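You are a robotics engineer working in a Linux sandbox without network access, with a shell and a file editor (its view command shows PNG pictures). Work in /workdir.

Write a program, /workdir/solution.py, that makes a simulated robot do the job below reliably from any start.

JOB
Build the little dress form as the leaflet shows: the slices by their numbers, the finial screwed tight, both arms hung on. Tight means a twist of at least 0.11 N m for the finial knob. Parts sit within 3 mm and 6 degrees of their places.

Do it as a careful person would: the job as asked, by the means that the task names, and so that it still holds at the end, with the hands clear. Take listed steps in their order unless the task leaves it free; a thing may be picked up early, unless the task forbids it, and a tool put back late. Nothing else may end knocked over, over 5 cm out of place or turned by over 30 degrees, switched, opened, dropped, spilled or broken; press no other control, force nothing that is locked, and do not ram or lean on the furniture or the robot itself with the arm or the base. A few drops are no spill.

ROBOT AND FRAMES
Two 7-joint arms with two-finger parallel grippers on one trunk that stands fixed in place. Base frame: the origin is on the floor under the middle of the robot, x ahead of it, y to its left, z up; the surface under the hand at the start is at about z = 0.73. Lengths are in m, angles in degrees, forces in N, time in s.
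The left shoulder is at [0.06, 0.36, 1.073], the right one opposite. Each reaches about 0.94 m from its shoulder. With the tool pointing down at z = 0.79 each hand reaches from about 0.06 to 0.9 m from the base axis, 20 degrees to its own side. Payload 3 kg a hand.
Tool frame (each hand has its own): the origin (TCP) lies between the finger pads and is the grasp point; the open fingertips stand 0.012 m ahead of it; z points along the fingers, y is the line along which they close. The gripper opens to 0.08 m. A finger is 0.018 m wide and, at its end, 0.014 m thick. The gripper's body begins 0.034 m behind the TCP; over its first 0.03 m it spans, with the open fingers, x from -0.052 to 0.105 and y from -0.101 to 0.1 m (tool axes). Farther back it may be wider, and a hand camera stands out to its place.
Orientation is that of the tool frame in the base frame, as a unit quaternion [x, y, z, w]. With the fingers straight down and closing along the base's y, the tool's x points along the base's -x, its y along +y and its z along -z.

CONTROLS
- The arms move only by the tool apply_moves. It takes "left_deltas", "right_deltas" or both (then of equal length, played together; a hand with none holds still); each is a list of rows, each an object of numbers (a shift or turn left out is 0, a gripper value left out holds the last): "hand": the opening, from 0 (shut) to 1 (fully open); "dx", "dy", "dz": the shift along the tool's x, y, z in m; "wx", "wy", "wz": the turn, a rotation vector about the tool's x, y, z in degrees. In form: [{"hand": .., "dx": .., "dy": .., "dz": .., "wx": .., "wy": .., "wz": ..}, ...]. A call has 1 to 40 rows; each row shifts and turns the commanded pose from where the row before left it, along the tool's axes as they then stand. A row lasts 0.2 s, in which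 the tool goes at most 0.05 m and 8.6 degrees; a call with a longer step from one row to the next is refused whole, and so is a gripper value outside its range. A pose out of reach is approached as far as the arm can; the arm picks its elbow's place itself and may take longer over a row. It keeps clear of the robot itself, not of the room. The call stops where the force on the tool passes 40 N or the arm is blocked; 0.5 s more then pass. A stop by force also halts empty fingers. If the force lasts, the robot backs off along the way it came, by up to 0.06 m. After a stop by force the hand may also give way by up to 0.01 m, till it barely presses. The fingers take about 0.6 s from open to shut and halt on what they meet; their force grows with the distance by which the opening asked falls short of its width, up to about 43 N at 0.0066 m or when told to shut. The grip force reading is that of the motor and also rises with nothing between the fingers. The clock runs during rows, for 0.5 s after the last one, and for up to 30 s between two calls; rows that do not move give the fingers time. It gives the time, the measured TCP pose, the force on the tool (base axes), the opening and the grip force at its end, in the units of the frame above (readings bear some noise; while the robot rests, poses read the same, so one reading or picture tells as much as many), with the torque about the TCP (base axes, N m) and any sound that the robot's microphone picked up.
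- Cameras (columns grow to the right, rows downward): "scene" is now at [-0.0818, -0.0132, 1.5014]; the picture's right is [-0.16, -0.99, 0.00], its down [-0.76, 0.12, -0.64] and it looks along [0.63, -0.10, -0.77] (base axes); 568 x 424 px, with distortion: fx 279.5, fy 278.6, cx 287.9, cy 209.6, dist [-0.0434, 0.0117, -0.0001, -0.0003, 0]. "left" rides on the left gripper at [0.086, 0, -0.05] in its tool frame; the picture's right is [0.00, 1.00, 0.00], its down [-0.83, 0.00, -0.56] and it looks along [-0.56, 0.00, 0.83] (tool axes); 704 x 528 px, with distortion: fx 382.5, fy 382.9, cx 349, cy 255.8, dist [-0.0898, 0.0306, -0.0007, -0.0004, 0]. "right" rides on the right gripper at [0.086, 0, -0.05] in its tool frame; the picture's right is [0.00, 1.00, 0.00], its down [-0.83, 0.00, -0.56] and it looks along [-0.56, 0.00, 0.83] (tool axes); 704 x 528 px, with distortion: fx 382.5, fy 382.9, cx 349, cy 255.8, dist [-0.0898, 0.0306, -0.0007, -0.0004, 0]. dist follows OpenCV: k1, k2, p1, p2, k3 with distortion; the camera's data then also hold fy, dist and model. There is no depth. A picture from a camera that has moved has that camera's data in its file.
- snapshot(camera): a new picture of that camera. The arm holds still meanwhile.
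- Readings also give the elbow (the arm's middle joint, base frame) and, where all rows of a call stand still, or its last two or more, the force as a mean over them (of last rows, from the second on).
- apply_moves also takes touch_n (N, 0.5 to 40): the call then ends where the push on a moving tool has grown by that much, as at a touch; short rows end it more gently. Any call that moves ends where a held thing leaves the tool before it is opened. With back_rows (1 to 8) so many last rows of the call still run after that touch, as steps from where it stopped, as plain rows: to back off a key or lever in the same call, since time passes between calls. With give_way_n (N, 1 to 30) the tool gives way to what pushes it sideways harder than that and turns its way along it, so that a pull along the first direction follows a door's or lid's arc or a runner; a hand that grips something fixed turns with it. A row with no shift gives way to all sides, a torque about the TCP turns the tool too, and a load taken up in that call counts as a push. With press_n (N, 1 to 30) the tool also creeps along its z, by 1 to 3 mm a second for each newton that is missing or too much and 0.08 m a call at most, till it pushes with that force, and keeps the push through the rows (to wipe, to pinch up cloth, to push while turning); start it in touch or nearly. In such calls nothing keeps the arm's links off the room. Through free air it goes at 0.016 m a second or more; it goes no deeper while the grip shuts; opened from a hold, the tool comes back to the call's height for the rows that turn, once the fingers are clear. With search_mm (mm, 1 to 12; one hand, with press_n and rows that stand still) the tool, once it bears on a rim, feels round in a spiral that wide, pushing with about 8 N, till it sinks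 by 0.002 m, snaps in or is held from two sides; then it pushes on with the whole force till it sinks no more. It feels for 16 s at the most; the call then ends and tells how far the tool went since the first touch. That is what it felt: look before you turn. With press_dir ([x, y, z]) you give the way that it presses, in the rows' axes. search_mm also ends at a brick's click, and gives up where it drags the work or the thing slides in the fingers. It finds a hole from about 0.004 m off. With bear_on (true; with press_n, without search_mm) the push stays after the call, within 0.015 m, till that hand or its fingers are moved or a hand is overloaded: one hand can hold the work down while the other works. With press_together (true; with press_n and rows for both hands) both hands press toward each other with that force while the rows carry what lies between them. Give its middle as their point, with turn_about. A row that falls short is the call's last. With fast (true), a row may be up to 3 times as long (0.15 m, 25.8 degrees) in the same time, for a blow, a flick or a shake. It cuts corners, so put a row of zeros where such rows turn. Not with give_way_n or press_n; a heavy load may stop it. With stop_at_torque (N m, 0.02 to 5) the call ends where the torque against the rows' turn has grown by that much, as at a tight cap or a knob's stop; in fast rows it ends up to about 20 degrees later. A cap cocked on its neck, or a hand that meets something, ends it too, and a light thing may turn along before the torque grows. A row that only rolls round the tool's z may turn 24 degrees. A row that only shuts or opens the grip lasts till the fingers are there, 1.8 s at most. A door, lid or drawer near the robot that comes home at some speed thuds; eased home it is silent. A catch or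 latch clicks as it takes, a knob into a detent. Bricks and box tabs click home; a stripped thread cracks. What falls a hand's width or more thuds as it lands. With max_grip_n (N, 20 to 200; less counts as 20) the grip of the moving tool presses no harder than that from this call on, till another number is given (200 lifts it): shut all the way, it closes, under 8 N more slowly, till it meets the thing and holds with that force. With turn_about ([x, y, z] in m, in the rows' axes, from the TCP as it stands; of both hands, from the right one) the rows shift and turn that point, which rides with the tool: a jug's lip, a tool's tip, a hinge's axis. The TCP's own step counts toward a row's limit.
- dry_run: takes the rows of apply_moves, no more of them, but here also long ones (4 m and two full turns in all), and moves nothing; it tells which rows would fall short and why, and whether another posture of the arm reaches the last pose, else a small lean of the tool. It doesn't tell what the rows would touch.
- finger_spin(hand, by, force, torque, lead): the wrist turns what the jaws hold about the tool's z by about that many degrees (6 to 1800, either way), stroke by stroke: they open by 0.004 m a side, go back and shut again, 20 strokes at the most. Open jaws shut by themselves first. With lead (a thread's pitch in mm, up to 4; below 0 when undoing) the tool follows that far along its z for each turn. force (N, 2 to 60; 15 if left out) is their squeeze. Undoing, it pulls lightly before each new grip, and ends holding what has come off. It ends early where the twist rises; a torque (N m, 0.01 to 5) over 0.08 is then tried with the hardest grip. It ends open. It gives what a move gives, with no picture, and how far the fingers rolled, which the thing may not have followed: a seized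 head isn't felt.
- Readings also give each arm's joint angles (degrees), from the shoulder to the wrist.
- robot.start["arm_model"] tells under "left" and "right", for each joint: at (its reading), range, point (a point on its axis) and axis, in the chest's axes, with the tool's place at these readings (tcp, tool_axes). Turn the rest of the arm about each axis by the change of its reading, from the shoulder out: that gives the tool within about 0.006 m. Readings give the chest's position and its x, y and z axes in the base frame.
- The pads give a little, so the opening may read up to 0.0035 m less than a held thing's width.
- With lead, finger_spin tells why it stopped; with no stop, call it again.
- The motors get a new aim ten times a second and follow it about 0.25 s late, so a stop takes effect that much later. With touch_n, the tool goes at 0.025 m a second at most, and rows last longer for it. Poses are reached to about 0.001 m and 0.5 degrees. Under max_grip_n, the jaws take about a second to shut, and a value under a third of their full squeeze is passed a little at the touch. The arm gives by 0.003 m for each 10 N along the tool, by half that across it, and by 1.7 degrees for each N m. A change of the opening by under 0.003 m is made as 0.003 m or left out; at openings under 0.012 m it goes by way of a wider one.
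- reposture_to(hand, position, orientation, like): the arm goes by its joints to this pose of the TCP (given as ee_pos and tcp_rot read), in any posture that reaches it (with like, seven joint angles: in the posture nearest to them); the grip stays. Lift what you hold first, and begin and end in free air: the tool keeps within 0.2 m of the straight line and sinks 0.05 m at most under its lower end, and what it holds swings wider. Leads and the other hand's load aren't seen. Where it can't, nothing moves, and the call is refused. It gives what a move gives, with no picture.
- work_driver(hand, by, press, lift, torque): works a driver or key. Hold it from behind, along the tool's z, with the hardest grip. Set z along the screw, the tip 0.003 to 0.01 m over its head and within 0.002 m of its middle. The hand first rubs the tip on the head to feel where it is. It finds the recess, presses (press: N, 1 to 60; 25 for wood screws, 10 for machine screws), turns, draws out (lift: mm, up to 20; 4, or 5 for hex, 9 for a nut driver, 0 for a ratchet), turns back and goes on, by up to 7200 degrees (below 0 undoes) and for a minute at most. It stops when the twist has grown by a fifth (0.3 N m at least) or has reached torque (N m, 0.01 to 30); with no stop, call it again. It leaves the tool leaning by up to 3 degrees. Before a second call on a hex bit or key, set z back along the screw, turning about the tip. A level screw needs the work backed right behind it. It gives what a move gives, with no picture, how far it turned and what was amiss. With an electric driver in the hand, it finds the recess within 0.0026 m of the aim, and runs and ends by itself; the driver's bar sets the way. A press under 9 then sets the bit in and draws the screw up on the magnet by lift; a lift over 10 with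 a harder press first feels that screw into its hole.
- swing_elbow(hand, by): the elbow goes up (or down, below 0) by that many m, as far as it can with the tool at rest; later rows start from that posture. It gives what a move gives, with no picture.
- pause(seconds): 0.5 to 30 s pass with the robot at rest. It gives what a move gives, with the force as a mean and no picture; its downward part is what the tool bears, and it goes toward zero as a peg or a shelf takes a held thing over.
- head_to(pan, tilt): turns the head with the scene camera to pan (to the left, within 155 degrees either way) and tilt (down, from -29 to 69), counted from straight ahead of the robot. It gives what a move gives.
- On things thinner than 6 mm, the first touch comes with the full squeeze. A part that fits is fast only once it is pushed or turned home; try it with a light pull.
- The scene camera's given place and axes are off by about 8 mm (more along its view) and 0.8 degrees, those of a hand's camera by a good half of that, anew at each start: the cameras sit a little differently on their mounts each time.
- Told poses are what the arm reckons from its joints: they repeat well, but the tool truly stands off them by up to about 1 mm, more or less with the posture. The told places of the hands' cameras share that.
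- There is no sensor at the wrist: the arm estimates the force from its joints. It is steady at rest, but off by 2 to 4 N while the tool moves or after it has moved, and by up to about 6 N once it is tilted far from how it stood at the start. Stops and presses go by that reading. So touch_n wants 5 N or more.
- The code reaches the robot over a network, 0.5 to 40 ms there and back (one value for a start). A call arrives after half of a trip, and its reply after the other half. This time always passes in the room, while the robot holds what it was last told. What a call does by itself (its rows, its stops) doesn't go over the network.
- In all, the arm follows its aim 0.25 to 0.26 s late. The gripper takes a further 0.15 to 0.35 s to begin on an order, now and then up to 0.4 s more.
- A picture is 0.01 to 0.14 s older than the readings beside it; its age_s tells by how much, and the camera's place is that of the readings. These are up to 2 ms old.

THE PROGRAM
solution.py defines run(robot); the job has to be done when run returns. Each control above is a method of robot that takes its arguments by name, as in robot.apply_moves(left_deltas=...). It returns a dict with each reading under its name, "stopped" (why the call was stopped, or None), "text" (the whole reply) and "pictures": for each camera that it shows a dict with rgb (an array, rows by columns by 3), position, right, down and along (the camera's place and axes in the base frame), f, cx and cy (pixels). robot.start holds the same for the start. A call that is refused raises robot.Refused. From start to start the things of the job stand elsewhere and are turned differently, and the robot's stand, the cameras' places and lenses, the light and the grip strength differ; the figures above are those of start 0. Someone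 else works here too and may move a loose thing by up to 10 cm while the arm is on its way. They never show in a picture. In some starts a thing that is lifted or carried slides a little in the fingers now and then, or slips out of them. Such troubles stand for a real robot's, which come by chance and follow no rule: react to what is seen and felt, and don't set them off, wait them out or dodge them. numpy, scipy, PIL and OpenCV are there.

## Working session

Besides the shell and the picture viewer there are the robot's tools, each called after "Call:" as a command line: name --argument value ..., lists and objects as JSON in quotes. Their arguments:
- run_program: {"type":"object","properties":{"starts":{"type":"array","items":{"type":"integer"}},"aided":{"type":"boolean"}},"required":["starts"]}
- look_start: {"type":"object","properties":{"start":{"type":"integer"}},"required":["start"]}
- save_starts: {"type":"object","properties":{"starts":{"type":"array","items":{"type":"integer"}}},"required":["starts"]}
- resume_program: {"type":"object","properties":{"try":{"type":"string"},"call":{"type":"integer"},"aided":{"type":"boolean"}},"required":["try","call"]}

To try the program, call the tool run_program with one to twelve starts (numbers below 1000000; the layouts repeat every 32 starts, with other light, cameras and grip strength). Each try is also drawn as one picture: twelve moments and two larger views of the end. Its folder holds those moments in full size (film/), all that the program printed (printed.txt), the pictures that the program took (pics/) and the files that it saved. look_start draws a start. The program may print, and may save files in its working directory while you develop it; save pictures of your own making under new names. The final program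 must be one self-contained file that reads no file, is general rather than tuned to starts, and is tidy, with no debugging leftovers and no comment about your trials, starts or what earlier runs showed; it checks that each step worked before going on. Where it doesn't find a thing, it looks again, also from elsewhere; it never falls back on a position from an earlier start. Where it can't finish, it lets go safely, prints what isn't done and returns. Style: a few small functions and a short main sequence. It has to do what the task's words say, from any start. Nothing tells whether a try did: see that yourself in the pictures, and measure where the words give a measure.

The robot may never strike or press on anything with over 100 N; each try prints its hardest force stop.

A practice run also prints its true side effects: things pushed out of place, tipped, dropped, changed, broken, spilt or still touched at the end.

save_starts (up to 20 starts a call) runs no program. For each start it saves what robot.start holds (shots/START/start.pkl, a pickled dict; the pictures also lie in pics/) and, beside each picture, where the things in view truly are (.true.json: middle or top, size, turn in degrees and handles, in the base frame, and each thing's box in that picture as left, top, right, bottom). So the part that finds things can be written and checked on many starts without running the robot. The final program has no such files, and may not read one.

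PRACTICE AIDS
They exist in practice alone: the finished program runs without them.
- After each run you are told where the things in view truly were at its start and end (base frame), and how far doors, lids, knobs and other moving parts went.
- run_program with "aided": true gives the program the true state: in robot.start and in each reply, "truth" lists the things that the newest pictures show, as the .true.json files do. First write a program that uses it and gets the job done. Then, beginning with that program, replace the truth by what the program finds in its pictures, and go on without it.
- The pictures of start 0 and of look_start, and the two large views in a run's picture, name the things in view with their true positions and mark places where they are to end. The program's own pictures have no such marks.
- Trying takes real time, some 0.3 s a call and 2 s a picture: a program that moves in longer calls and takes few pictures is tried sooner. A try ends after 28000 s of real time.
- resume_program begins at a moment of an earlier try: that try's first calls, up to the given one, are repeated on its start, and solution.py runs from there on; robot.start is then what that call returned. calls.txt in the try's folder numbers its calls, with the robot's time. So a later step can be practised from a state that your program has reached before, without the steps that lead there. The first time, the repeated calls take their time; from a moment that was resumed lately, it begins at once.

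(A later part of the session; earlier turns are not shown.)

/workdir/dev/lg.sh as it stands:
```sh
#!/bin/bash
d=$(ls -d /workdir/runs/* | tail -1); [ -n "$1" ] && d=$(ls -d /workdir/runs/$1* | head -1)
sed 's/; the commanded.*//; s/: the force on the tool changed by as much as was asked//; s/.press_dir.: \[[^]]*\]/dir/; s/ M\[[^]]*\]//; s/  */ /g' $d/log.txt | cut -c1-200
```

```bash
cd /workdir; cat src/a_geom.py src/c_shape.py src/d_view.py
```

```text
import contextlib
import copy
import functools
import itertools
from collections import Counter, namedtuple

import cv2
import numpy as np
from numpy.linalg import inv, norm
from scipy.linalg import block_diag, polar
from scipy.ndimage import gaussian_filter1d, maximum_filter1d
from scipy.optimize import least_squares
from scipy.spatial import ConvexHull
from scipy.spatial.distance import cdist
from scipy.spatial.transform import Rotation

MM = 0.001
UP = np.array([0.0, 0.0, 1.0])


class Trouble(Exception):
    """A step did not work out."""


# ---------------------------------------------------------------- poses (4 x 4 matrices)

def shift(x=0.0, y=0.0, z=0.0):
    pose = np.eye(4)
    pose[:3, 3] = x, y, z
    return pose


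def screw(six):
    """The pose of a shift and a rotation vector."""
    pose = shift(*six[:3])
    pose[:3, :3] = cv2.Rodrigues(np.array(six[3:6], float))[0]
    return pose


def unscrew(pose):
    return np.r_[pose[:3, 3], Rotation.from_matrix(pose[:3, :3]).as_rotvec()]


def turn(axis, degrees):
    return screw(np.radians(degrees) * np.eye(6)[3 + "xyz".index(axis)])


def stretch(axis, factor):
    return np.eye(4) + (factor - 1) * np.outer(np.r_[axis, 0], np.r_[axis, 0])


def about(point, motion):
    """A motion, made about a point in place of the origin."""
    return shift(*point) @ motion @ shift(*-point)


def unstretched(pose, middle):
    """The rigid pose that is nearest to a stretched one around a point."""
    rigid = np.eye(4)
    rigid[:3, :3] = polar(pose[:3, :3])[0]
    return placed(rigid, apply(pose, middle)) @ shift(*-middle)


def placed(pose, position):
    """The same orientation at another position."""
    return shift(*(position - pose[:3, 3])) @ pose


def apply(pose, points):
    return np.asarray(points) @ pose[:3, :3].T + pose[:3, 3]


def unit(vectors):
    return vectors / np.maximum(norm(vectors, axis=-1, keepdims=True), 1e-12)


def angle(a, b):
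    return np.degrees(np.arccos(np.clip(unit(a) @ unit(b), -1, 1)))


def apart(a, b):
    """How far the points within a decimetre of two poses lie from one another, at the most."""
    step = unscrew(inv(a) @ b)
    return norm(step[:3]) + 0.1 * norm(step[3:])


def heading(vector):
    return np.degrees(np.arctan2(vector[1], vector[0]))


def wrap(degrees, period=360):
    return (degrees + period / 2) % period - period / 2


DOWN = turn("y", 180)


# ---------------------------------------------------------------- the look of things (in mm)

def oval(a, front, back, z, count=32):
    """The outline of a slice; its front is toward -y."""
    around = np.arange(count) * 2 * np.pi / count
    x, y = (np.sign(v) * abs(v) ** 0.8 for v in (np.cos(around), np.sin(around)))
    return np.c_[a * x, np.where(y < 0, front, back) * y, np.full(count, z)]


def lathe(*profile, x=0.0, y=0.0, count=20):
    """The points of a round body, from its (radius, height) pairs."""
    around = np.arange(count) * 2 * np.pi / count
    return np.array([(x + r * np.cos(a), y + r * np.sin(a), z) for r, z in profile for a in around])


def block(xs, ys, zs):
    return np.array(list(itertools.product(xs, ys, zs)), float)


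def square(half, zs, x=0.0):
    return block((x - half, x + half), (-half, half), zs)


class Shape:
    """Convex pieces, each a material and its corners, with points along their edges and skin."""

    def __init__(self, pieces, spacing=1.5):
        self.spacing, self.planes, edges, skin = spacing * MM, [], [], []
        for material, corners in pieces:
            hull = ConvexHull(corners * MM)
            self.planes.append(np.unique(hull.equations.round(7), axis=0))
            edges += self.edge_points(hull, self.spacing)
            skin += [(*row, material) for row in self.skin_points(hull, 1.6 * self.spacing)]
        self.edges = np.array(edges)
        skin = list(itertools.compress(skin, self.depth(np.array([row[0] for row in skin])) < 2e-5))
        self.points, self.normals, self.materials = (np.array(column) for column in zip(*skin))
        self.corners = np.concatenate([corners for _, corners in pieces]) * MM
        self.boxes = np.array([(corners.min(0), corners.max(0)) for _, corners in pieces]) * MM
        self.box = np.array([self.corners.min(0), self.corners.max(0)])
        self.middle, self.radius = self.box.mean(0), norm(np.ptp(self.box, axis=0)) / 2
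        self.cell = min(self.radius / 8, 0.015)
        few = np.unique((self.points / self.cell).round(), axis=0, return_index=True)[1]
        self.sparse, self.core = self.points[few], (self.points - 3 * MM * self.normals)[few]

    @staticmethod
    def edge_points(hull, spacing):
        """Rows of a point, the way its edge runs and the normals of the faces beside it."""
        rows = []
        for face, corner in np.ndindex(hull.neighbors.shape):
            normals = hull.equations[[face, hull.neighbors[face, corner]], :3]
            if face < hull.neighbors[face, corner] and normals[0] @ normals[1] < 0.99999:
                a, b = hull.points[np.delete(hull.simplices[face], corner)]
                count = max(1, round(norm(b - a) / spacing))
                rows += [(a + (b - a) * (i + 0.5) / count, unit(b - a), *normals) for i in range(count)]
        return rows

    @staticmethod
    def skin_points(hull, spacing):
        """Evenly spread points on the faces, each with its normal."""
        a, b, c = hull.points[hull.simplices].transpose(1, 0, 2)
        areas = np.cumsum(norm(np.cross(b - a, c - a), axis=1)) / 2
        face = np.searchsorted(areas, np.arange(0, areas[-1], spacing ** 2))
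        shares = np.outer(np.arange(len(face)), (0.7549, 0.5698)) % 1
        u, v = np.where(shares.sum(1, keepdims=True) > 1, 1 - shares, shares).T[..., None]
        return zip(a[face] + u * (b - a)[face] + v * (c - a)[face], hull.equations[face, :3])

    def depth(self, points):
        """How deep the points lie inside."""
        return -np.min([(points @ p[:, :3].T + p[:, 3]).max(1) for p in self.planes], axis=0)

    def hides(self, eye, points, slack=0.4 * MM):
        """Which of the points the shape hides from the eye."""
        hidden, length = np.zeros(len(points), bool), norm(points - eye, axis=1)
        for planes in self.planes:
            rate = (points - eye) @ planes[:, :3].T + 1e-12
            cross = -(planes[:, :3] @ eye + planes[:, 3] + 5e-5) / rate
            enter = np.where(rate < 0, cross, 0).max(1)
            hidden |= (enter < np.where(rate > 0, cross, 9).min(1)) & (enter < 1 - slack / length)
        return hidden


OUTLINES = np.array([(43, 26, 29), (44, 27, 30), (40, 25, 27), (32, 22, 21), (33, 23, 21),
                     (37, 29, 23), (40, 33, 25), (46, 25, 24), (50, 19, 20)], float)
SLICES = {"hem": "purple", "hip": "blue", "belly": "teal", "waist": "red",
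          "midriff": "lime", "rib": "orange", "bust": "pink", "shoulder": "yellow"}


def pegs(z):
    return [("wood", lathe((r, z), (r, z + 6.7), (r - 1.2, z + 7.9), x=x)) for x, r in ((14, 5.65), (-14, 3.85))]


def slice_shape(number, colour):
    def section(z, extra=0.0):
        return oval(*(OUTLINES[number - 1] * (20 - z) + OUTLINES[number] * z) / 20 + extra, z)

    pieces = [("linen", np.r_[section(0), section(20)]),
              (colour, np.r_[section(7.1, 0.2), section(12.7, 0.2)])]
    pieces += [("black", lathe((r, -0.1), (r, 1), x=x)) for x, r in ((14, 5.9), (-14, 4.1))]
    if number < len(SLICES):
        return Shape(pieces + pegs(20) + [(colour, lathe((7.4, 19), (7.4, 20.1), y=-12.5))])
    return Shape(pieces + [("black", square(4.3, (19, 20.1), x)) for x in (-37, 37)]
                 + [("wood", square(6, (20, 30))), (colour, lathe((7.4, 19), (7.4, 20.1), x=-19))])


SHAPES = {name: slice_shape(i + 1, colour) for i, (name, colour) in enumerate(SLICES.items())}
SHAPES["stand"] = Shape([("walnut", np.r_[oval(*OUTLINES[0], 68), oval(*OUTLINES[0], 75)]),
                         ("black", lathe((65, 0), (65, 8), (14, 20), count=40)),
                         ("black", lathe((9, 20), (9, 68)))] + pegs(75))
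NECK = [("linen", lathe((15.5, 0), (12.45, 26), count=32)), ("black", square(6.25, (-0.1, 1))),
        ("brass", lathe((2.95, 26), (2.95, 38.5), (2.1, 39.8), count=12))]
SHAPES["neck"] = Shape(NECK)
SHAPES["disc"] = Shape([("walnut", lathe((14.35, 0), (14.35, 4.6), count=32))])
SHAPES["neck with disc"] = Shape(NECK + [("walnut", lathe((14.35, 26), (14.35, 30.6), count=32))])
SHAPES["finial"] = Shape([("brass", lathe((7.8, 0), (7.5, 3), (5, 6))),
                          ("brass", lathe((5, 6), (10.5, 11.1), (11, 20), (5.9, 26.4), (0.3, 29))),
                          ("brass", lathe((3.2, -0.1), (3.2, 1), count=12))])
ARMS = ("first arm", "second arm")
SHAPES[ARMS[0]] = SHAPES[ARMS[1]] = Shape([
    ("linen", np.concatenate([lathe((1.5, 0), (3.7, 2), (4.4, 5.5), (3.7, 9), (1.5, 11), x=x, y=y, count=8)
                              for x in (-3.9, 27) for y in (-5.4, 5.4)])),
    ("linen", lathe((8, 7), (11, 3), (8.5, -82), (7.5, -85), (5.5, -86.4), x=25.5)),
    ("wood", square(4, (-16, 1)))])
SHAPES["board"] = Shape([("green", block((-165, 165), (-440, 440), (-9, 0)))], 8)
SHAPES["rack"] = Shape([("wood", np.r_[oval(50, 12, 12, 0), oval(50, 12, 12, 95)])], 2)
SHAPES["leaflet"] = Shape([("paper", np.r_[block((-96, -93), (-210, 210), (4,)), block((43, 46), (-210, 210), (265,))]),
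                           ("paper", block((-96, 96), (-210, 210), (0, 3)))], 5)
FINGER = Shape([("black", block((-10, 10), (-0.5, 15.5), (-7, 13))),
                ("paper", np.r_[block((-10, 10), (7, 16), (-5,)), block((-12, 12), (11, 29), (-24, -40))])], 6)


# ---------------------------------------------------------------- pictures

# For each material: the two ends of its range of tints (log red and log blue over green, counted from
# the board's green), the tolerance around them, and its least and greatest brightness.
TINTS = {"linen": ((0.43, 0.03), (0.46, 0.0), 0.04, 35, 255), "wood": ((0.53, -0.11), (0.62, -0.26), 0.05, 35, 255),
         "walnut": ((0.57, 0.03), (0.72, -0.06), 0.05, 0, 150), "black": ((0.38, 0.15), (0.48, 0.0), 0.08, 0, 120),
         "paper": ((0.38, 0.13), (0.42, 0.06), 0.04, 70, 255), "brass": ((0.55, -0.55), (0.6, -1.4), (0.17, 0.08), 0, 255),
         "purple": ((0.56, 0.4), (0.8, 0.85), 0.08, 0, 255), "blue": ((0.27, 0.42), (-0.05, 0.75), 0.09, 0, 255),
         "teal": ((0.08, 0.14), (-0.55, 0.19), 0.045, 0, 255), "red": ((0.9, 0.04), (1.6, 0.08), 0.08, 0, 255),
         "lime": ((0.1, -0.15), (-0.2, -0.3), 0.055, 0, 255), "orange": ((0.76, -0.22), (1.0, -0.6), 0.07, 0, 255),
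         "pink": ((0.7, 0.26), (0.92, 0.36), 0.06, 0, 255), "yellow": ((0.54, -0.48), (0.6, -1.1), 0.08, 0, 255)}


def tint(colour):
    return np.log(colour[..., ::2] + 4) - np.log(colour[..., 1:2] + 4)


class View:
    """A picture, the pose and colour cast of its camera, and the shapes (with poses) that screen it."""

    def __init__(self, picture, pose, cast=None, screens=()):
        self.rgb = picture["rgb"].astype(np.float32)
        self.lens = np.array([[picture["f"], 0, picture["cx"]], [0, picture["fy"], picture["cy"]], [0, 0, 1]])
        self.distortion = np.array(picture["dist"], float)
        self.pose, self.cast, self.screens, self.maps = pose, cast, list(screens), {}

    def project(self, points):
        """The pixels of points in the base frame."""
        local = apply(inv(self.pose), points)
        x, y = np.moveaxis(local[..., :2] / np.maximum(local[..., 2:], 1e-3), -1, 0).clip(-2, 2)
        k1, k2, p1, p2, k3 = self.distortion
        rr = x * x + y * y
        scale = 1 + rr * (k1 + rr * (k2 + rr * k3)) + 2 * p1 * y + 2 * p2 * x
        return np.stack([x * scale + p2 * rr, y * scale + p1 * rr], -1) * self.lens.diagonal()[:2] + self.lens[:2, 2]

    def onto(self, pixels, z):
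        """Where the rays through the pixels meet the level plane at height z."""
        flat = cv2.undistortPointsIter(np.array(pixels, float).reshape(-1, 1, 2), self.lens, self.distortion,
                                       None, None, (3, 20, 1e-6)).reshape(-1, 2)
        rays = np.c_[flat, np.ones(len(flat))] @ self.pose[:3, :3].T
        return self.pose[:3, 3] + rays * ((z - self.pose[2, 3]) / np.minimum(rays[:, 2:], -1e-3))

    def sample(self, pixels, image=None):
        image = self.rgb if image is None else image
        flat = pixels.reshape(-1, 2).astype(np.float32)
        padded = np.resize(flat, (len(flat) // 512 + 1, 512, 2)) if len(flat) else np.zeros((1, 1, 2), np.float32)
        values = cv2.remap(image, padded, None, cv2.INTER_LINEAR, borderMode=cv2.BORDER_REPLICATE)
        return values.reshape(-1, *image.shape[2:])[:len(flat)].reshape(pixels.shape[:-1] + image.shape[2:])

    def frames(self, points, border=3):
        pixels = self.project(points)
        return ((pixels > border) & (pixels < np.array(self.rgb.shape[1::-1]) - border)).all(-1)

    def shows(self, points, screens=()):
        """Which points lie in the picture and behind no screen."""
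        seen = self.frames(points)
        for shape, pose in self.screens + list(screens):
            eye, local = inv(pose)[:3] @ self.pose[:, 3], apply(inv(pose), points[seen])
            near = norm(np.cross(unit(local - eye), shape.middle - eye), axis=1) < shape.radius
            seen[np.flatnonzero(seen)[near]] = ~shape.hides(eye, local[near])
        return seen

    def outline(self, shape, pose, screens=()):
        """Points on the shape's creases and contours that show, and the way they run."""
        points, ways, normals = shape.edges[:, 0], shape.edges[:, 1], shape.edges[:, 2:]
        facing = np.einsum("nij,nj->ni", normals, inv(pose)[:3] @ self.pose[:, 3] - points) > 0
        crease = (normals[:, 0] * normals[:, 1]).sum(1) < 0.6
        keep = np.flatnonzero((facing[:, 0] != facing[:, 1]) | (facing.all(1) & crease))
        keep = keep[self.shows(apply(pose, points[keep]), [(shape, pose), *screens])]
        return points[keep], ways[keep]

    def likeness(self, material):
        """For each pixel, how much it looks like that material (0 to 1)."""
        if material not in self.maps:
            first, last, tolerance, dark, bright = TINTS[material]
            smooth, way = cv2.GaussianBlur(self.rgb, (0, 0), 0.7), np.float32(np.subtract(last, first) / tolerance)
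            off = (tint(smooth) - np.float32(self.cast + first)) / np.float32(tolerance)
            off -= (off @ way / (way @ way)).clip(0, 1)[..., None] * way
            lit = (smooth[..., 1] >= dark) & (smooth[..., 1] <= bright)
            self.maps[material] = np.exp(-(off[..., 0] ** 2 + off[..., 1] ** 2) / 2) * lit
        return self.maps[material]

    def contrast(self, pixels, normals, offsets):
        """How sharply the picture changes across an edge, at these offsets from each of its pixels."""
        along = np.linspace(-1.5, 1.5, 3)[:, None, None, None] * normals[:, None, ::-1] * (1, -1)
        colour = self.sample(pixels[:, None] + offsets[:, None] * normals[:, None] + along).mean(0)
        change = gaussian_filter1d(colour, 1.4, axis=1, order=1, mode="nearest") * 2
        shade = (change * unit(colour + 5)).sum(2)
        hue = np.maximum((change ** 2).sum(2) - shade ** 2, 0)
        return np.sqrt(shade ** 2 + 16 * hue) / (norm(colour.mean(1), axis=1, keepdims=True) + 30)


def fit(shape, pose, views, spread, reach=8, screens=(), squeeze=np.zeros(3), axes=np.eye(3)):
    """Moves a shape till its edges lie on those in the pictures; gives its pose and the share that do.

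    spread: how far it may be off, along (mm) and about (degrees) the axes; reach: in pixels;
    squeeze: the line along which the shape may be narrower or wider.
    """
    stiff = block_diag(axes, axes, 1) / np.r_[np.multiply(spread[:3], MM), np.radians(spread[3:]), 0.03]
    prior, drift = stiff @ stiff.T, np.zeros(7)
    for width in (reach, max(reach / 2, 3), 3):
        offsets, middle = np.arange(-width - 2, width + 2.1, 0.5), apply(pose, shape.middle)
        found = [edge_evidence(view, shape, pose, offsets, screens) for view in views]
        if sum(len(points) for points, _, _ in found) < 12:
            return pose, 0.0
        points, across, evidence = (np.concatenate(column) for column in zip(*found))
        slopes = np.c_[across, np.cross(points - middle, across), (across @ squeeze) * ((points - middle) @ squeeze)]
        step = np.zeros(7)
        for blur in np.geomspace(width / 2.5, 0.8, 12):
            weights = evidence * np.exp(-0.5 * ((offsets - (slopes @ step)[:, None]) / blur) ** 2)
            total = weights.sum(1) + 1e-9
            trust = total / (total + 0.4) / (6 * max(blur, 1) ** 2)
            step = np.linalg.solve((slopes.T * trust) @ slopes + prior,
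                                   slopes.T @ (trust * (weights @ offsets) / total) - prior @ drift)
        pose, drift = about(middle, screw(step) @ stretch(squeeze, 1 + step[6])) @ pose, drift + step
    exposure = min(1, max(len(points) for points, _, _ in found) * shape.spacing / (2 * shape.radius))
    return pose, exposure ** 2 * np.mean(np.max(evidence * (abs(offsets - (slopes @ step)[:, None]) < 0.6), axis=1))


def edge_evidence(view, shape, pose, offsets, screens):
    """The shape's edge points, how a shift moves each across its edge in the picture, and where edges are seen."""
    points, ways = view.outline(shape, pose, screens)
    points, ways = apply(pose, points), ways @ pose[:3, :3].T
    pixels = view.project(points)
    motion = (view.project(points[:, None] + 1e-5 * np.eye(3)) - pixels[:, None]) / 1e-5
    normals = unit(np.einsum("ni,nij->nj", ways, motion))[:, ::-1] * (1, -1)
    contrast = view.contrast(pixels, normals, offsets)
    crest = maximum_filter1d(contrast, 7, axis=1) + 1e-6
    return points, np.einsum("nij,nj->ni", motion, normals), (contrast / crest) ** 4 * crest ** 2 / (crest ** 2 + 0.05 ** 2)
```

```bash
cd /workdir; cat src/e_calib.py src/f_search.py src/i_look.py
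```

```text
# ---------------------------------------------------------------- the board, whose grid sets the cameras right

BOARD_Z, TABLE_Z, TABLE_FRONT = 0.739, 0.730, -0.2


def greenish(colour):
    return (colour[..., 1] > 1.05 * colour[..., 0]) & (colour[..., 1] > 0.95 * colour[..., 2])


def find_board(views):
    """The board is the large green rectangle on the table."""
    step = 4 * MM
    x, y = np.meshgrid(np.arange(0, 1.2, step), np.arange(-0.9, 0.9, step))
    plane, votes = np.dstack([x, y, np.full_like(x, BOARD_Z)]), np.zeros(x.shape)
    for view in views:
        seen = view.frames(plane) & (norm(plane - view.pose[:3, 3], axis=2) < 2 * (view.pose[2, 3] - BOARD_Z))
        votes[seen] += np.where(greenish(view.sample(view.project(plane[seen]))), 1, -0.6)
    best, patch = (0.3, None), np.dstack([*np.meshgrid(np.arange(-65, 66), np.arange(-120, 121)), np.zeros((241, 131))])
    green = np.sign(votes).clip(-0.4, 1)
    for yaw in np.arange(-10, 10.1, 1.0):
        inside = (abs(apply(turn("z", -yaw), patch * step))[..., :2] < SHAPES["board"].box[1, :2]).all(2)
        match = cv2.filter2D(green, -1, inside / inside.sum(), borderType=cv2.BORDER_CONSTANT)
        if match.max() > best[0]:
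            best = match.max(), shift(*plane.reshape(-1, 3)[match.argmax()]) @ turn("z", yaw)
    return best[1]


def colour_cast(views, board):
    """The tint of the board's green in these views."""
    points = apply(board, SHAPES["board"].points)
    colours = np.concatenate([view.sample(view.project(points[view.shows(points)])) for view in views])
    return np.median(tint(colours[greenish(colours)]), axis=0)


def grid_lines(view, board, reach):
    """Pieces of the board's main grid lines: a point of each, its normal and the ray that it is seen on."""
    xs, ys = np.arange(-150, 151, 50) * MM, np.arange(-425, 426, 50) * MM
    middles, normals = np.array([((x, y + 0.025, 0), (1, 0, 0)) for x in xs for y in ys[:-1]]
                                + [((x + 0.025, y, 0), (0, 1, 0)) for x in xs[:-1] for y in ys]).transpose(1, 0, 2)
    near = view.frames(apply(board, middles), 25) & (norm(apply(board, middles) - view.pose[:3, 3], axis=1) < 0.45)
    middles, normals = middles[near], normals[near]
    offsets, along = np.arange(-reach, reach, 0.25 * MM), np.linspace(-0.018, 0.018, 19)
    colour = view.sample(view.project(apply(board, middles[:, None, None] + offsets[:, None, None] * normals[:, None, None]
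                                            + along[:, None] * np.cross(normals, UP)[:, None, None])))
    bright = np.log(colour.sum(3) + 3).mean(2)
    ridge = gaussian_filter1d(bright, 2, mode="nearest") - gaussian_filter1d(bright, 8, mode="nearest")
    crest = ridge[:, 1:-1].argmax(1) + 1
    before, top, after = (ridge[np.arange(len(ridge)), crest + i] for i in (-1, 0, 1))
    offset = offsets[crest] + 0.25 * MM * np.clip((after - before) / np.maximum(4 * top - 2 * (before + after), 1e-9), -1, 1)
    good = (greenish(colour).mean((1, 2)) > 0.9) & (top > 0.03)
    return middles[good], normals[good], apply(inv(view.pose) @ board, middles + offset[:, None] * normals)[good]


def grid_errors(camera, board, lines):
    middles, normals, rays = lines
    camera = inv(board) @ camera
    rays = rays @ camera[:3, :3].T
    return ((camera[:3, 3] - rays * camera[2, 3] / rays[:, 2:] - middles) * normals).sum(1) / MM


def calibrate(views, board):
    """Corrects the poses of one camera's views; gives the error of its mount and the board's exact pose."""
    told, guess = [view.pose for view in views], np.zeros(10)

    def poses(x):
        return [pose @ screw(x) for pose in told], board @ screw(np.r_[x[6:9], 0, 0, x[9]])

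    def errors(x):
        cameras, where = poses(x)
        return np.concatenate([grid_errors(camera, where, found) for camera, found in zip(cameras, lines)]
                              + [x * (50, 50, 50, 30, 30, 30, 10, 10, 500, 10)])

    for reach in np.array([22, 14, 8, 4, 3]) * MM:
        lines = [grid_lines(view, poses(guess)[1], reach) for view in views]
        guess = least_squares(errors, guess, loss="cauchy", f_scale=reach * 150).x
        for view, pose in zip(views, poses(guess)[0]):
            view.pose = pose
    if np.sum(abs(errors(guess)) < 0.5) < 80:
        raise Trouble("the board's grid is not seen well")
    return screw(guess), poses(guess)[1]


# ---------------------------------------------------------------- finding parts

# For each kind of part: the materials that give it away, the main one first, and the ways it can lie, the usual one first.
UPRIGHT, ON_SIDE = np.eye(4), [turn("x", 90), turn("x", -90)]
KINDS = {name: (("linen", colour), [UPRIGHT, turn("x", 161), turn("x", -161), *ON_SIDE]) for name, colour in SLICES.items()}
KINDS.update(stand=(("walnut",), [UPRIGHT]), disc=(("walnut",), [UPRIGHT]),
             neck=(("linen", "brass"), [UPRIGHT, turn("y", 97)]), finial=(("brass",), [turn("y", 90), turn("y", 77.5), UPRIGHT]))
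KINDS["neck with disc"] = KINDS["disc"]
KINDS.update({arm: (("linen",), [*ON_SIDE, turn("y", -73)]) for arm in ARMS})
SEEN, CERTAIN = 0.3, 0.5
ROUND = ("neck", "disc", "finial")
LIMB = np.array([0.0255, 0, 0])


def settled(shape, pose, board):
    """The pose lowered onto the board or the table; over the board's edge the shape leans."""
    pose = inv(board) @ pose
    pose = shift(z=-apply(pose, shape.corners)[:, 2].min()) @ pose
    points, middle, (bottom, half) = apply(pose, shape.corners), apply(pose, shape.middle), SHAPES["board"].box
    axis = np.argmax(abs(middle[:2]) - half[:2])
    outward = np.eye(3)[axis] * np.sign(middle[axis])
    overhang = points[points[:, 2] < MM] @ outward - half[axis]
    if overhang.min() > 0:
        return board @ shift(z=bottom[2]) @ pose
    if abs(middle[axis]) > half[axis]:
        lean = np.arcsin(-bottom[2] / max(overhang.max(), 25 * MM)) * np.cross(UP, outward)
        pose = screw(np.r_[outward * half[axis], lean]) @ shift(*-outward * half[axis]) @ pose
    return board @ pose


def at_rest(shape, pose, board):
    """A part that is seen nearly flat on the board or the table lies quite flat."""
    middle = apply(pose, shape.middle)
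    flat = settled(shape, shift(*middle) @ turn("z", heading(pose[:3, 0])) @ shift(*-shape.middle), board)
    return flat if angle(flat[:3, 2], pose[:3, 2]) < 7 and norm(apply(flat, shape.middle) - middle) < 3 * MM else pose


def colour_match(kind, pose, views, shifts=np.zeros((1, 3)), screens=()):
    """How well the pictures show a part's materials on it and not around it, for each shift of it (0 to 1)."""
    shape, found, around = SHAPES[kind], {}, [np.zeros((len(shifts), 1))]
    points, normals = apply(pose, shape.points), shape.normals @ pose[:3, :3].T
    for view in views:
        def likeness(chosen, material):
            chosen = chosen[::len(chosen) // 30 + 1]
            chosen = chosen[view.shows(chosen, screens)]
            return view.sample(view.project(chosen + shifts[:, None]), view.likeness(material))

        facing = (normals * unit(view.pose[:3, 3] - points)).sum(1)
        for material in np.unique(shape.materials[facing > 0.35]):
            found.setdefault(material, []).append(likeness(points[(facing > 0.35) & (shape.materials == material)], material))
        halo = (points + 3 * MM * normals)[abs(facing) < 0.2]
        beyond = apply(inv(pose), 3 * halo - 2 * view.pose[:3, 3])
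        around.append(likeness(halo[~shape.hides(inv(pose)[:3] @ view.pose[:, 3], beyond)], KINDS[kind][0][0]))
    found = [values for values in map(np.hstack, found.values()) if values.shape[1] > 2] or [np.zeros((len(shifts), 1))]
    match = np.average([np.log(values.mean(1) + 0.03) for values in found], 0, [values.shape[1] for values in found])
    return np.exp(match) * (1 - 0.6 * np.hstack(around).mean(1))


def colour_spots(kind, rest, views, area, board, others):
    """The places in an area (a grid of points) above which the most of a part's materials show."""
    shape, votes = SHAPES[kind], []
    points = apply(shift(z=-apply(rest, shape.corners)[:, 2].min()) @ rest, shape.points)
    for material in KINDS[kind][0]:
        own = points[(shape.materials == material) & (shape.normals @ rest[2, :3] > -0.3)]
        plane, total, count = area + own[:, 2].mean() * UP, 0, 0.3
        for view in views:
            weight = view.frames(plane) * (0.3 / norm(plane - view.pose[:3, 3], axis=2)).clip(0, 1) ** 3
            total, count = total + weight * view.sample(view.project(plane), view.likeness(material)), count + weight
        size = 0.7 * points[:, :2].std(0).mean() * (1 + len(votes)) / norm(area[0, 1] - area[0, 0])
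        votes.append(cv2.GaussianBlur(total / count * (apply(inv(board), area)[..., 0] > TABLE_FRONT), (0, 0), size))
    strength = np.prod(np.add(votes, 0.002), axis=0)
    peaks = (strength == cv2.dilate(strength, np.ones((9, 9)))) & (votes[0] > 0.05)
    for other, pose in others:
        peaks[peaks] = other.depth(apply(inv(pose), area[peaks] + 0.01 * UP)) < -4 * MM
    strength = strength[peaks]
    return area[peaks][np.argsort(-strength)[:min(6, np.sum(strength > 0.05 * strength.max(initial=0)))]]


def overlap(kind, pose, others):
    """The greatest share of a part that would lie inside another thing."""
    points = apply(pose, SHAPES[kind].core)
    return max((np.mean(shape.depth(apply(inv(place), points)) > 0) for shape, place in others
                if norm(apply(place, shape.middle) - points[0]) < shape.radius + 2 * SHAPES[kind].radius), default=0)


def judge(kind, pose, views, spread, reach=8, screens=(), trust=0.0, **options):
    """Fits a part to the pictures; gives how well they bear it out (0 to 1), and its pose.

    trust: the least that its colours count for, where the part is expected but may lie in deep shade.
    """
    pose, edges = fit(SHAPES[kind], pose, views, spread, reach, screens, **options)
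    colours = colour_match(kind, pose, views, screens=[(SHAPES[kind], pose), *screens])[0]
    return edges * max(trust, colours) * (overlap(kind, pose, screens) < 0.45), pose


def nearest(views, point, count=3):
    seeing = [view for view in views if view.frames(point, 20) and view.shows(point[None])[0]]
    return sorted(seeing, key=lambda view: norm(view.pose[:3, 3] - point))[:count]


def sweep(kind, rest, spot, views, board, yaws, step):
    """For each yaw of a part that lies near a spot: the best match of its colours, and the pose."""
    shape, shifts, guesses = SHAPES[kind], block(range(-4, 5), range(-4, 5), (0,)) * step, []
    for yaw in (0,) if kind in ROUND and abs(rest[2, 2]) > 0.9 else yaws:
        pose = shift(*spot) @ turn("z", yaw) @ rest @ shift(*-shape.middle)
        match = colour_match(kind, settled(shape, pose, board), views, shifts)
        guesses.append((match.max(), settled(shape, shift(*shifts[match.argmax()]) @ pose, board)))
    return guesses


def best_of(guesses):
    return max(guesses, key=lambda guess: guess[0], default=(0.0, None))


def lookalikes(kind, pose):
    """The pose and those that look much the same: an oval part front to back, an arm rolled about its limb."""
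    if kind in ARMS:
        return [pose @ about(LIMB, turn("z", roll)) for roll in range(0, 360, 30)]
    return [pose @ about(SHAPES[kind].middle, turn("z", yaw)) for yaw in (0, 180)[:1 + (kind not in ROUND)]]


def climb(kind, pose, views, screens):
    """Tips and shifts a part, in ever smaller steps, till its colours match best."""
    shape, shifts = SHAPES[kind], block(*[(0, -1, 1)] * 3)
    for degrees, axis in itertools.product((20, 14, 10, 7, 5), "xyz"):
        steps = shifts * np.radians(degrees) * shape.radius / 4
        poses = [pose @ about(shape.middle, turn(axis, sign * degrees)) for sign in (0, -1, 1)]
        match = np.array([colour_match(kind, tipped, views, steps, screens) for tipped in poses])
        best, step = np.unravel_index(match.argmax(), match.shape)
        pose = shift(*steps[step]) @ poses[best]
    return pose


def refit(kind, pose, views, screens=(), **options):
    """Fits a part that may have shifted and tipped a good deal; gives its rating and pose."""
    def tried(guess):
        return judge(kind, guess, views, (4, 4, 4, 10, 10, 10), 14, screens, **options)

    found = judge(kind, pose, views, (2, 2, 2, 4, 4, 4), 14, screens, **options)
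    if found[0] < CERTAIN:
        found = best_of([found, tried(climb(kind, pose, views, screens))])
    lots = np.random.default_rng(0).normal(0, (0.004,) * 3 + (0.2,) * 3, (20, 6))
    for lot in np.r_[lots, lots / 3]:
        if found[0] < CERTAIN:
            found = best_of([found, tried((found[1] if found[0] > 0.2 else pose) @ about(SHAPES[kind].middle, screw(lot)))])
    return found


def guesses_at(kind, rest, views, area, board, others):
    """For a part that lies in one way: at each likely spot, the poses that match the pictures' colours best."""
    shape, least = SHAPES[kind], 0.1
    for spot in colour_spots(kind, rest, views, area, board, others):
        close, yaws = nearest(views, spot + 0.02 * UP, 2), range(0, 360, 15 if kind in ARMS else 45)
        match, pose = best_of(sweep(kind, rest, spot, close, board, yaws, 2 * MM + shape.radius / 14))
        if match > least:
            turned = sweep(kind, rest, apply(pose, shape.middle), close, board, range(0, 360, 12), 1.5 * MM)
            matches = np.array([match for match, _ in turned])
            crests = (matches == maximum_filter1d(matches, 5, mode="wrap")) & (matches >= 0.7 * matches.max())
            least = max(least, 0.4 * matches.max())
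            yield [turned[index][1] for index in np.argsort(-matches) if crests[index]][:3]


def search(kind, views, area, board, others=()):
    """Looks for a part within an area (a grid of points) among other things; gives its rating and pose."""
    def close(pose):
        return nearest(views, apply(pose, SHAPES[kind].middle))

    def tried(pose):
        rating, pose = judge(kind, pose, close(pose), (5, 5, 3, 4, 4, 10), 8, others)
        return rating * (overlap(kind, pose, others) < 0.05), pose

    found, rough = [], []
    for poses in (poses for rest in KINDS[kind][1] for poses in guesses_at(kind, rest, views, area, board, others)):
        found += map(tried, poses)
        rough.append(poses[0])
        if best_of(found)[0] > CERTAIN + 0.15 * (kind not in SLICES):
            break
    for pose in rough:
        if best_of(found)[0] < CERTAIN:
            found.append(tried(climb(kind, pose, close(pose), others)))
    rating, pose = best_of(found)
    for _ in range(2):
        rating, pose = best_of(map(tried, lookalikes(kind, pose))) if rating else (0, None)
        if 0.1 < rating < CERTAIN:
            rating, pose = tried(refit(kind, pose, close(pose), others)[1])
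    return rating, pose


def laid_down(kind, rating, pose, views, board, others):
    """For a part that looks much the same however it is tipped: a way of lying at rest, if one fits about as well."""
    shape, fits = SHAPES[kind], [(rating - 0.15, pose)]
    middle = apply(pose, shape.middle)
    for view, rest in itertools.product(views[:1], KINDS[kind][1]):
        height = apply(settled(shape, shift(*middle) @ rest @ shift(*-shape.middle), board), shape.middle)[2]
        for yaw in range(0, 1 if rest is UPRIGHT else 360, 20):
            way = turn("z", heading(pose[:3, 2]) + yaw) @ rest @ shift(*-shape.middle)
            fits.append(judge(kind, shift(*view.onto(view.project(middle), height)[0]) @ way, views, (3, 3, 1, 1, 1, 6), 8, others))
    return best_of(fits)[1]


def find_leaflet(view, board):
    """The leaflet stands behind the board, where it hides the table's wood; gives its rating and pose."""
    face = block((0,), np.arange(-0.245, 0.25, 0.014), np.arange(-0.021, 0.12, 0.014))
    outside = np.where((abs(face[:, 1]) > 0.21) | (face[:, 2] < 0), 1, -1)
    shifts, guesses = block(np.arange(-0.12, 0.15, 0.01), np.arange(-0.3, 0.3, 0.01), (0,)), []
    for yaw in range(-24, 25, 3):
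        pose = board @ shift(0.33, 0, TABLE_Z - BOARD_Z) @ turn("z", yaw)
        points = apply(pose @ shift(-0.096, 0, 0.004) @ turn("y", 28), face) + shifts[:, None]
        match = np.sqrt(view.sample(view.project(points), view.likeness("wood"))) @ outside
        guesses.append((match.max(), shift(*shifts[match.argmax()]) @ pose))
    return best_of(fit(SHAPES["leaflet"], pose, [view], (20, 20, 2, 0.5, 0.5, 4), 10)[::-1]
                   for _, pose in sorted(guesses, key=lambda guess: -guess[0])[:4])


def refit_leaflet(pose, views):
    """The leaflet's pose as closer views show it, if they do."""
    pose = shift(*pose[:2, 3], TABLE_Z) @ turn("z", heading(pose[:3, 0]))
    fits = [fit(SHAPES["leaflet"], pose @ shift(x), views, (15, 15, 0.3, 0.1, 0.1, 3), 20)[::-1] for x in (-0.025, 0, 0.025)]
    return best_of([(CERTAIN, pose), *fits])[1]


def grid_around(pose, depth, width):
    x, y = np.meshgrid(np.arange(-depth, depth, 4 * MM), np.arange(-width, width, 4 * MM))
    return apply(pose, np.dstack([x, y, np.zeros_like(x)]))


# ---------------------------------------------------------------- getting about and looking

RACK = shift(0.1, -0.355) @ turn("z", 90)
HOLDERS = {"disc": shift(-0.115, 0, 0.0085), **{arm: RACK @ turn("z", 180 * i) @ shift(0.037, 0, 0.095) for i, arm in enumerate(ARMS)}}
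# For the left hand: a point of the board, and the camera's distance, yaw and pitch.
OUTLOOKS = (((0, 0.33), 0.36, 0, 65), ((0, 0.08), 0.36, -10, 65), ((-0.05, 0.12), 0.29, -80, 48),
            ((-0.1, 0.2), 0.27, 0, 88), ((-0.07, 0.3), 0.29, 80, 52))
STRIDES = (55,) * 6 + (150,)


def travel(room, hand, joints):
    """Takes the arm to a posture by a free way."""
    for goal in room.route(hand, joints):
        for via in np.linspace(hand.joints, goal, int(np.max(abs(goal - hand.joints) / STRIDES)) + 2)[1:]:
            hand.assume(via)


def park(room, hand):
    if span(hand.joints, hand.rest) > 0.05:
        travel(room, hand, hand.rest)


def approach(room, hand, joints):
    """Takes the arm to a posture with the other one parked; if that is shut in, this one makes way first."""
    try:
        park(room, room.other(hand))
    except Trouble:
        park(room, hand)
        park(room, room.other(hand))
    travel(room, hand, joints)


def outlook(room, hand, point, distance, yaw, pitch):
    """A posture, if there is a safe one, in which the hand's camera looks at the point."""
    tool = turn("z", yaw) @ turn("y", pitch - 55.8) @ DOWN
    tool = placed(tool @ MOUNT, point) @ shift(z=-distance) @ inv(MOUNT)
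    joints = hand.postures([tool])[0]
    if joints is not None and room.posture_clearance(hand.forward(joints[0]), 0.08, room.obstacles()) > 0.02:
        return joints[0]


def look_from(room, hand, point, distance, yaw, pitch):
    """Pictures of a point (one or none), from that side or one near it."""
    for further, aside in itertools.product((0, 0.06), (0, 20, -20, 45, -45)):
        joints = outlook(room, hand, point, distance + further, yaw + aside, pitch)
        if joints is not None:
            approach(room, hand, joints)
            return [hand.look()]
    return []


def look_over_board(room, hand, aside=0):
    hand.fingers(0.08)
    return [view for (x, y), distance, yaw, pitch in OUTLOOKS
            for view in look_from(room, hand, apply(room.board, (x, y * hand.sign, 0)), distance, yaw * hand.sign + aside, pitch)]


def look_over_room(room):
    """Finds the board and the leaflet with the head's camera."""
    for pan, tilt in ((0, 48), (-12, 42), (12, 55)):
        room.robot.head_to(pan=pan, tilt=tilt)
        picture = room.robot.snapshot(camera="scene")["pictures"]["scene"]
        view = View(picture, told_pose(picture))
        board = find_board([view])
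        if board is not None:
            room.board = fit(SHAPES["board"], board, [view], (20, 20, 1, 0.1, 0.1, 2))[0]
            view.cast = colour_cast([view], room.board)
            rating, room.places["leaflet"] = find_leaflet(view, room.board)
            if rating > 0.5:
                return
    raise Trouble("the board and the leaflet are not seen")


def set_cameras_right(room):
    """Corrects the hands' cameras by the board's grid; gives their pictures of it."""
    views = [look_over_board(room, hand) for hand in room.hands]
    board = find_board(sum(views, []))
    if board is None:
        raise Trouble("the work board is not seen")
    for hand, own in zip(room.hands, views):
        error, hand.board = calibrate(own, board)
        hand.mount, hand.cast = hand.mount @ error, colour_cast(own, hand.board)
        for view in own:
            view.cast = hand.cast
    left, right = (hand.board for hand in room.hands)
    if apart(left, right) > 6 * MM:
        raise Trouble("the hands' cameras do not agree")
    room.board = left @ screw(unscrew(inv(left) @ right) / 2)
    return sum(views, [])


def survey(room):
    """Finds everything on the table."""
    for hand in room.hands:
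        park(room, hand)
    look_over_room(room)
    room.floor, told = BOARD_Z + 0.11, room.board
    views = set_cameras_right(room)
    room.floor = BOARD_Z
    room.places.update(leaflet=refit_leaflet(room.board @ inv(told) @ room.places["leaflet"], views), rack=room.board @ RACK)
    for name, holder in HOLDERS.items():
        room.places[name] = room.board @ holder
    doubtful = [name for name in SEATS if not spot(room, name, views, room.board) or name == "finial"]
    for name in doubtful:
        hunt(room, name)


def aloft(pose):
    return pose[2, 3] > BOARD_Z + 0.06


def spot(room, name, views, board, within=None):
    """Notes where the pictures show a part: at its last place, else near that or anywhere on the table."""
    shape, last, others = SHAPES[name], room.places.get(name), room.things(name)
    rating, pose = 0, None
    if last is not None:
        close = nearest(views, apply(last, shape.middle))
        rating, pose = best_of(judge(name, way, close, (3, 3, 1, 2, 2, 5), 10, others) for way in lookalikes(name, last))
        if rating < CERTAIN and aloft(last):
            rating, pose = best_of([(rating, pose), refit(name, last, close, others)])
    if rating < CERTAIN:
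        area = grid_around(placed(board, np.r_[last[:2, 3], board[2, 3]]), within, within) if within else grid_around(board @ shift(0.08), 0.28, 0.6)
        rating, pose = best_of([(rating, pose), search(name, views, area, board, others)])
    if rating >= SEEN and name == "finial":
        pose = laid_down(name, rating, pose, nearest(views, apply(pose, shape.middle)), board, others)
    if rating >= SEEN:
        room.places[name] = at_rest(shape, pose, room.board) if name == "disc" else pose
    return rating >= SEEN


def look_around(room, point):
    """Pictures of a point from two sides, and the board's pose as that hand reckons it."""
    hand = min(room.hands, key=lambda hand: norm(point - hand.shoulder))
    hand.fingers(0.08)
    outward = heading(point - hand.shoulder)
    return [view for aside in (-50, 50) for view in look_from(room, hand, point, 0.28, outward + aside, 65)], hand.board


def hunt(room, name):
    """Looks for a part from more and more places: at and under its last place, on top of the form, all over the table."""
    last = room.places.get(name)
    if last is not None:
        for point in (apply(last, SHAPES[name].middle), np.r_[last[:2, 3], BOARD_Z])[not aloft(last):]:
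            if spot(room, name, *look_around(room, point), 0.2):
                return
    if room.mounted and name not in ARMS:
        top = room.places[room.mounted[-1]]
        room.places[name] = shift(z=0.02) @ top
        views, board = look_around(room, top[:3, 3])
        if spot(room, name, views, shift(z=SEATS[room.mounted[-1]][2, 3] + SHAPES[room.mounted[-1]].box[1, 2]) @ board, 0.05):
            return
    room.places.pop(name, None)
    for aside in (30, -30):
        if spot(room, name, [view for hand in room.hands for view in look_over_board(room, hand, aside)], room.board):
            return
    raise Trouble("the %s is not found" % name)
```

```bash
cd /workdir/dev; cat L.sh; grep -n "STEP" ../runs/049_start34/log.txt | tail -4; tail -32 ../runs/049_start34/log.txt | cut -c1-220; grep "stand" ../runs/049_start34/log.txt | cut -c1-200 | head -20
```

```text
#!/bin/bash
cd /workdir/dev; ./lg.sh $1 | awk -F'[][]' -v a=$2 -v b=$3 '$2>=a && $2<=b' | grep -v "travel\|fingers 8" | cut -c1-${4:-170}
884:[545] STEP ['mounting the first arm'] t 970
964:[603] STEP ['mounting the second arm'] t 1115
1049:[667] STEP ['straightening the form'] t 1251
1084:[689] STEP [] t 1283
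[674]   judge shoulder 0.40 [ 0.06 -0.22  1.72  0.01  0.03 -2.  ] T [-0.5  0.5  2. ] yaw -0.7 tilt 0.0/0
[674]   judge shoulder 0.09 [-0.06  0.39 -0.1   0.    0.   -0.45] T [-0.6  1.1  0.1] yaw 5.8 tilt 0.0/0
[674]   judge shoulder 0.12 [-0.84 -0.12  0.06  0.01 -0.01  0.56] T [-1.4  0.6  0.3] yaw 11.8 tilt 0.0/0
[674]   judge shoulder 0.12 [-0.82  0.18  1.51  0.01 -0.   -0.1 ] T [-1.3  0.8  1.8] yaw 16.2 tilt 0.0/0
[674]   judge shoulder 0.12 [-0.83  0.46  0.46  0.    0.    0.95] T [-1.3  1.1  0.7] yaw 22.2 tilt 0.0/0
[674] SLACK (array([-0.1, -1.6, -0. ]), np.float64(2.8))
[675]   fingers 44 {} F[0.  0.5 0.5] M[ 0.16 -0.05  0.12] gap 43.5/0
[676]   move l {} err [ 0.03  0.49 -0.16 -0.02  0.27  0.13] F[-0.3  0.7  0.5] M[ 0.17 -0.06  0.19] gap 43.5/0
[677]   move l {'touch_n': 8} err [-0.17  0.19 -0.36 -0.02  0.27  0.13] F[ 0.7 -0.9  1.2] M[ 0.18 -0.15  0.41] gap 43.5/0
[678]   fingers 0 {'max_grip_n': 20} F[ 0.7 -1.1  0.7] M[ 0.35 -0.06  0.27] gap 28.1/17
[679]   move l {} err [-0.1   0.29 -0.56 -0.07 -0.19 -0.06] F[ 0.5 -0.3  1.7] M[0.4  0.16 0.17] gap 28.1/18
[681]   judge shoulder 0.39 [ 0.33 -0.64 -0.08  0.02 -0.    0.96] T [-0.4 -1.7  1.9] yaw -2.0 tilt 0.0/0
[681]   judge shoulder 0.47 [ 1.01 -0.18 -0.1   0.05  0.01 -1.61] T [ 0.3 -1.2  1.9] yaw 0.5 tilt 0.1/0
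[681]   judge shoulder 0.44 [ 1.27 -1.04 -0.11  0.02  0.01 -5.47] T [ 0.6 -2.1  1.8] yaw 1.6 tilt 0.0/0
[681] SLACK (array([-1. ,  0.2, -0. ]), np.float64(1.6))
[682]   move l {} err [ 0.2   0.38 -0.46 -0.12 -0.15 -0.28] F[ 1.5 -0.4  1.5] M[ 0.28 -0.15  0.2 ] gap 28.1/19
[684]   judge shoulder 0.36 [-0.16 -0.73  0.05  0.02 -0.    0.95] T [-0.8 -1.7  0.9] yaw -2.0 tilt 0.0/0
[684]   judge shoulder 0.48 [ 0.54 -0.27  0.03  0.04  0.   -1.47] T [-0.1 -1.3  0.9] yaw 0.6 tilt 0.0/0
[684]   judge shoulder 0.46 [ 0.77 -0.93  0.02  0.01  0.   -5.56] T [ 0.1 -2.   0.9] yaw 1.5 tilt 0.0/0
[684] SLACK (array([-0.5,  0.3, -0. ]), np.float64(1.5))
[685]   move l {} err [-0.28  0.08 -0.46 -0.03 -0.26 -0.17] F[ 2.2 -0.7  1.4] M[0.31 0.03 0.28] gap 27.8/19
[687]   judge shoulder 0.46 [-0.16 -0.23 -0.1   0.   -0.01  3.68] T [ 0.2 -1.2  0.8] yaw -0.3 tilt 0.0/0
[687]   judge shoulder 0.46 [-0.21 -0.18 -0.09  0.   -0.01 -1.07] T [ 0.1 -1.2  0.8] yaw -0.0 tilt 0.0/0
[687]   judge shoulder 0.44 [ 0.   -0.93 -0.1  -0.02 -0.01 -5.09] T [ 0.4 -2.   0.8] yaw 1.0 tilt 0.0/0
[687] SLACK None
[688]   fingers 44 {} F[ 1.2 -0.5  1.4] M[0.38 0.02 0.29] gap 44.1/0
[689]   move l {} err [-0.2 -0.3  0.   0.  -0.   0. ] F[0.8 1.2 2.4] M[-0.02 -0.13  0.16] gap 44.1/0
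[689] MARK done real 2281
[689] STEP [] t 1283
[693]   travel l [ -4. -42.   0. 130.   0.  92.  -4.] dq 0.3 t 1290
[693] MARK done real 2285
[693] PRINT The dress form is built.
[39]   search stand 0.54 T [-1.6  1.   3.1] yaw 0.2 tilt 0.5/0
[48] STEP ['placing the stand'] t 95
[51]   judge stand 0.66 [ 1.74 -1.97 -1.37 -0.15  0.53 -0.79] T [ 0.2 -1.   1.7] yaw -0.6 tilt 0.1/0
[51]   judge stand 0.54 [ 3.08 -1.38 -0.73 -0.79  2.14 -0.15] T [ 1.5 -0.4  2.4] yaw -180.0 tilt 1.8/0
[51] TAKE stand left w55 tilt -0 cost 0.01
[55]   judge stand 0.62 [ 0.31 -0.17 -0.38  0.62  0.02  0.47] T [ 0.5 -1.2  1.3] yaw -0.1 tilt 0.5/0
[55]   judge stand 0.47 [ 1.36  0.65  1.06 -0.44  1.02 -0.21] T [ 1.5 -0.4  2.8] yaw 179.2 tilt 1.2/0
[62]   judge stand 0.54 [ 0.03 -0.76 -0.26 -0.2  -0.   -0.02] T [ 0.8 -2.3  0.5] yaw 0.1 tilt 0.3/0
[62]   refit stand 0.52 s 1.013 [ 0.05 -0.81 -0.31 -0.2   0.01 -0.01] T [ 0.8 -2.3  0.4] yaw 0.1 tilt 0.3/0
[65]   judge stand 0.52 [ 0.06 -0.04 -0.08  0.05 -0.02  0.04] T [ 0.5 -1.8  0.6] yaw -0.3 tilt 0.3/1
[65]   refit stand 0.49 s 1.015 [ 0.09 -0.04 -0.1   0.04 -0.01  0.04] T [ 0.5 -1.8  0.6] yaw -0.2 tilt 0.3/1
[71]   judge stand 0.03 [ 0.02 -0.22 -0.16  0.08  0.16  0.03] T [-6.1 -5.1 45. ] yaw 0.4 tilt 0.1/0
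[71]   judge stand 0.04 [-0.29 -0.03  0.59  0.32 -0.44 -0.15] T [ 5.9  1.2 45.8] yaw 0.2 tilt 0.6/0
[75]   judge stand 0.69 [-0.05  0.6   0.99  0.05  0.07 -0.66] T [-0.  -1.2  1.6] yaw -0.3 tilt 0.1/0
[75]   judge stand 0.56 [ 1.31  1.23  1.44 -0.65  1.75 -0.09] T [ 1.4 -0.5  2. ] yaw -179.7 tilt 1.9/0
[75] STEP ['making room around the stand'] t 133
[98]   judge stand 0.71 [-1.14  2.38 -0.86 -0.03  0.    0.34] T [-1.1  1.2  0.7] yaw 0.1 tilt 0.1/0
```

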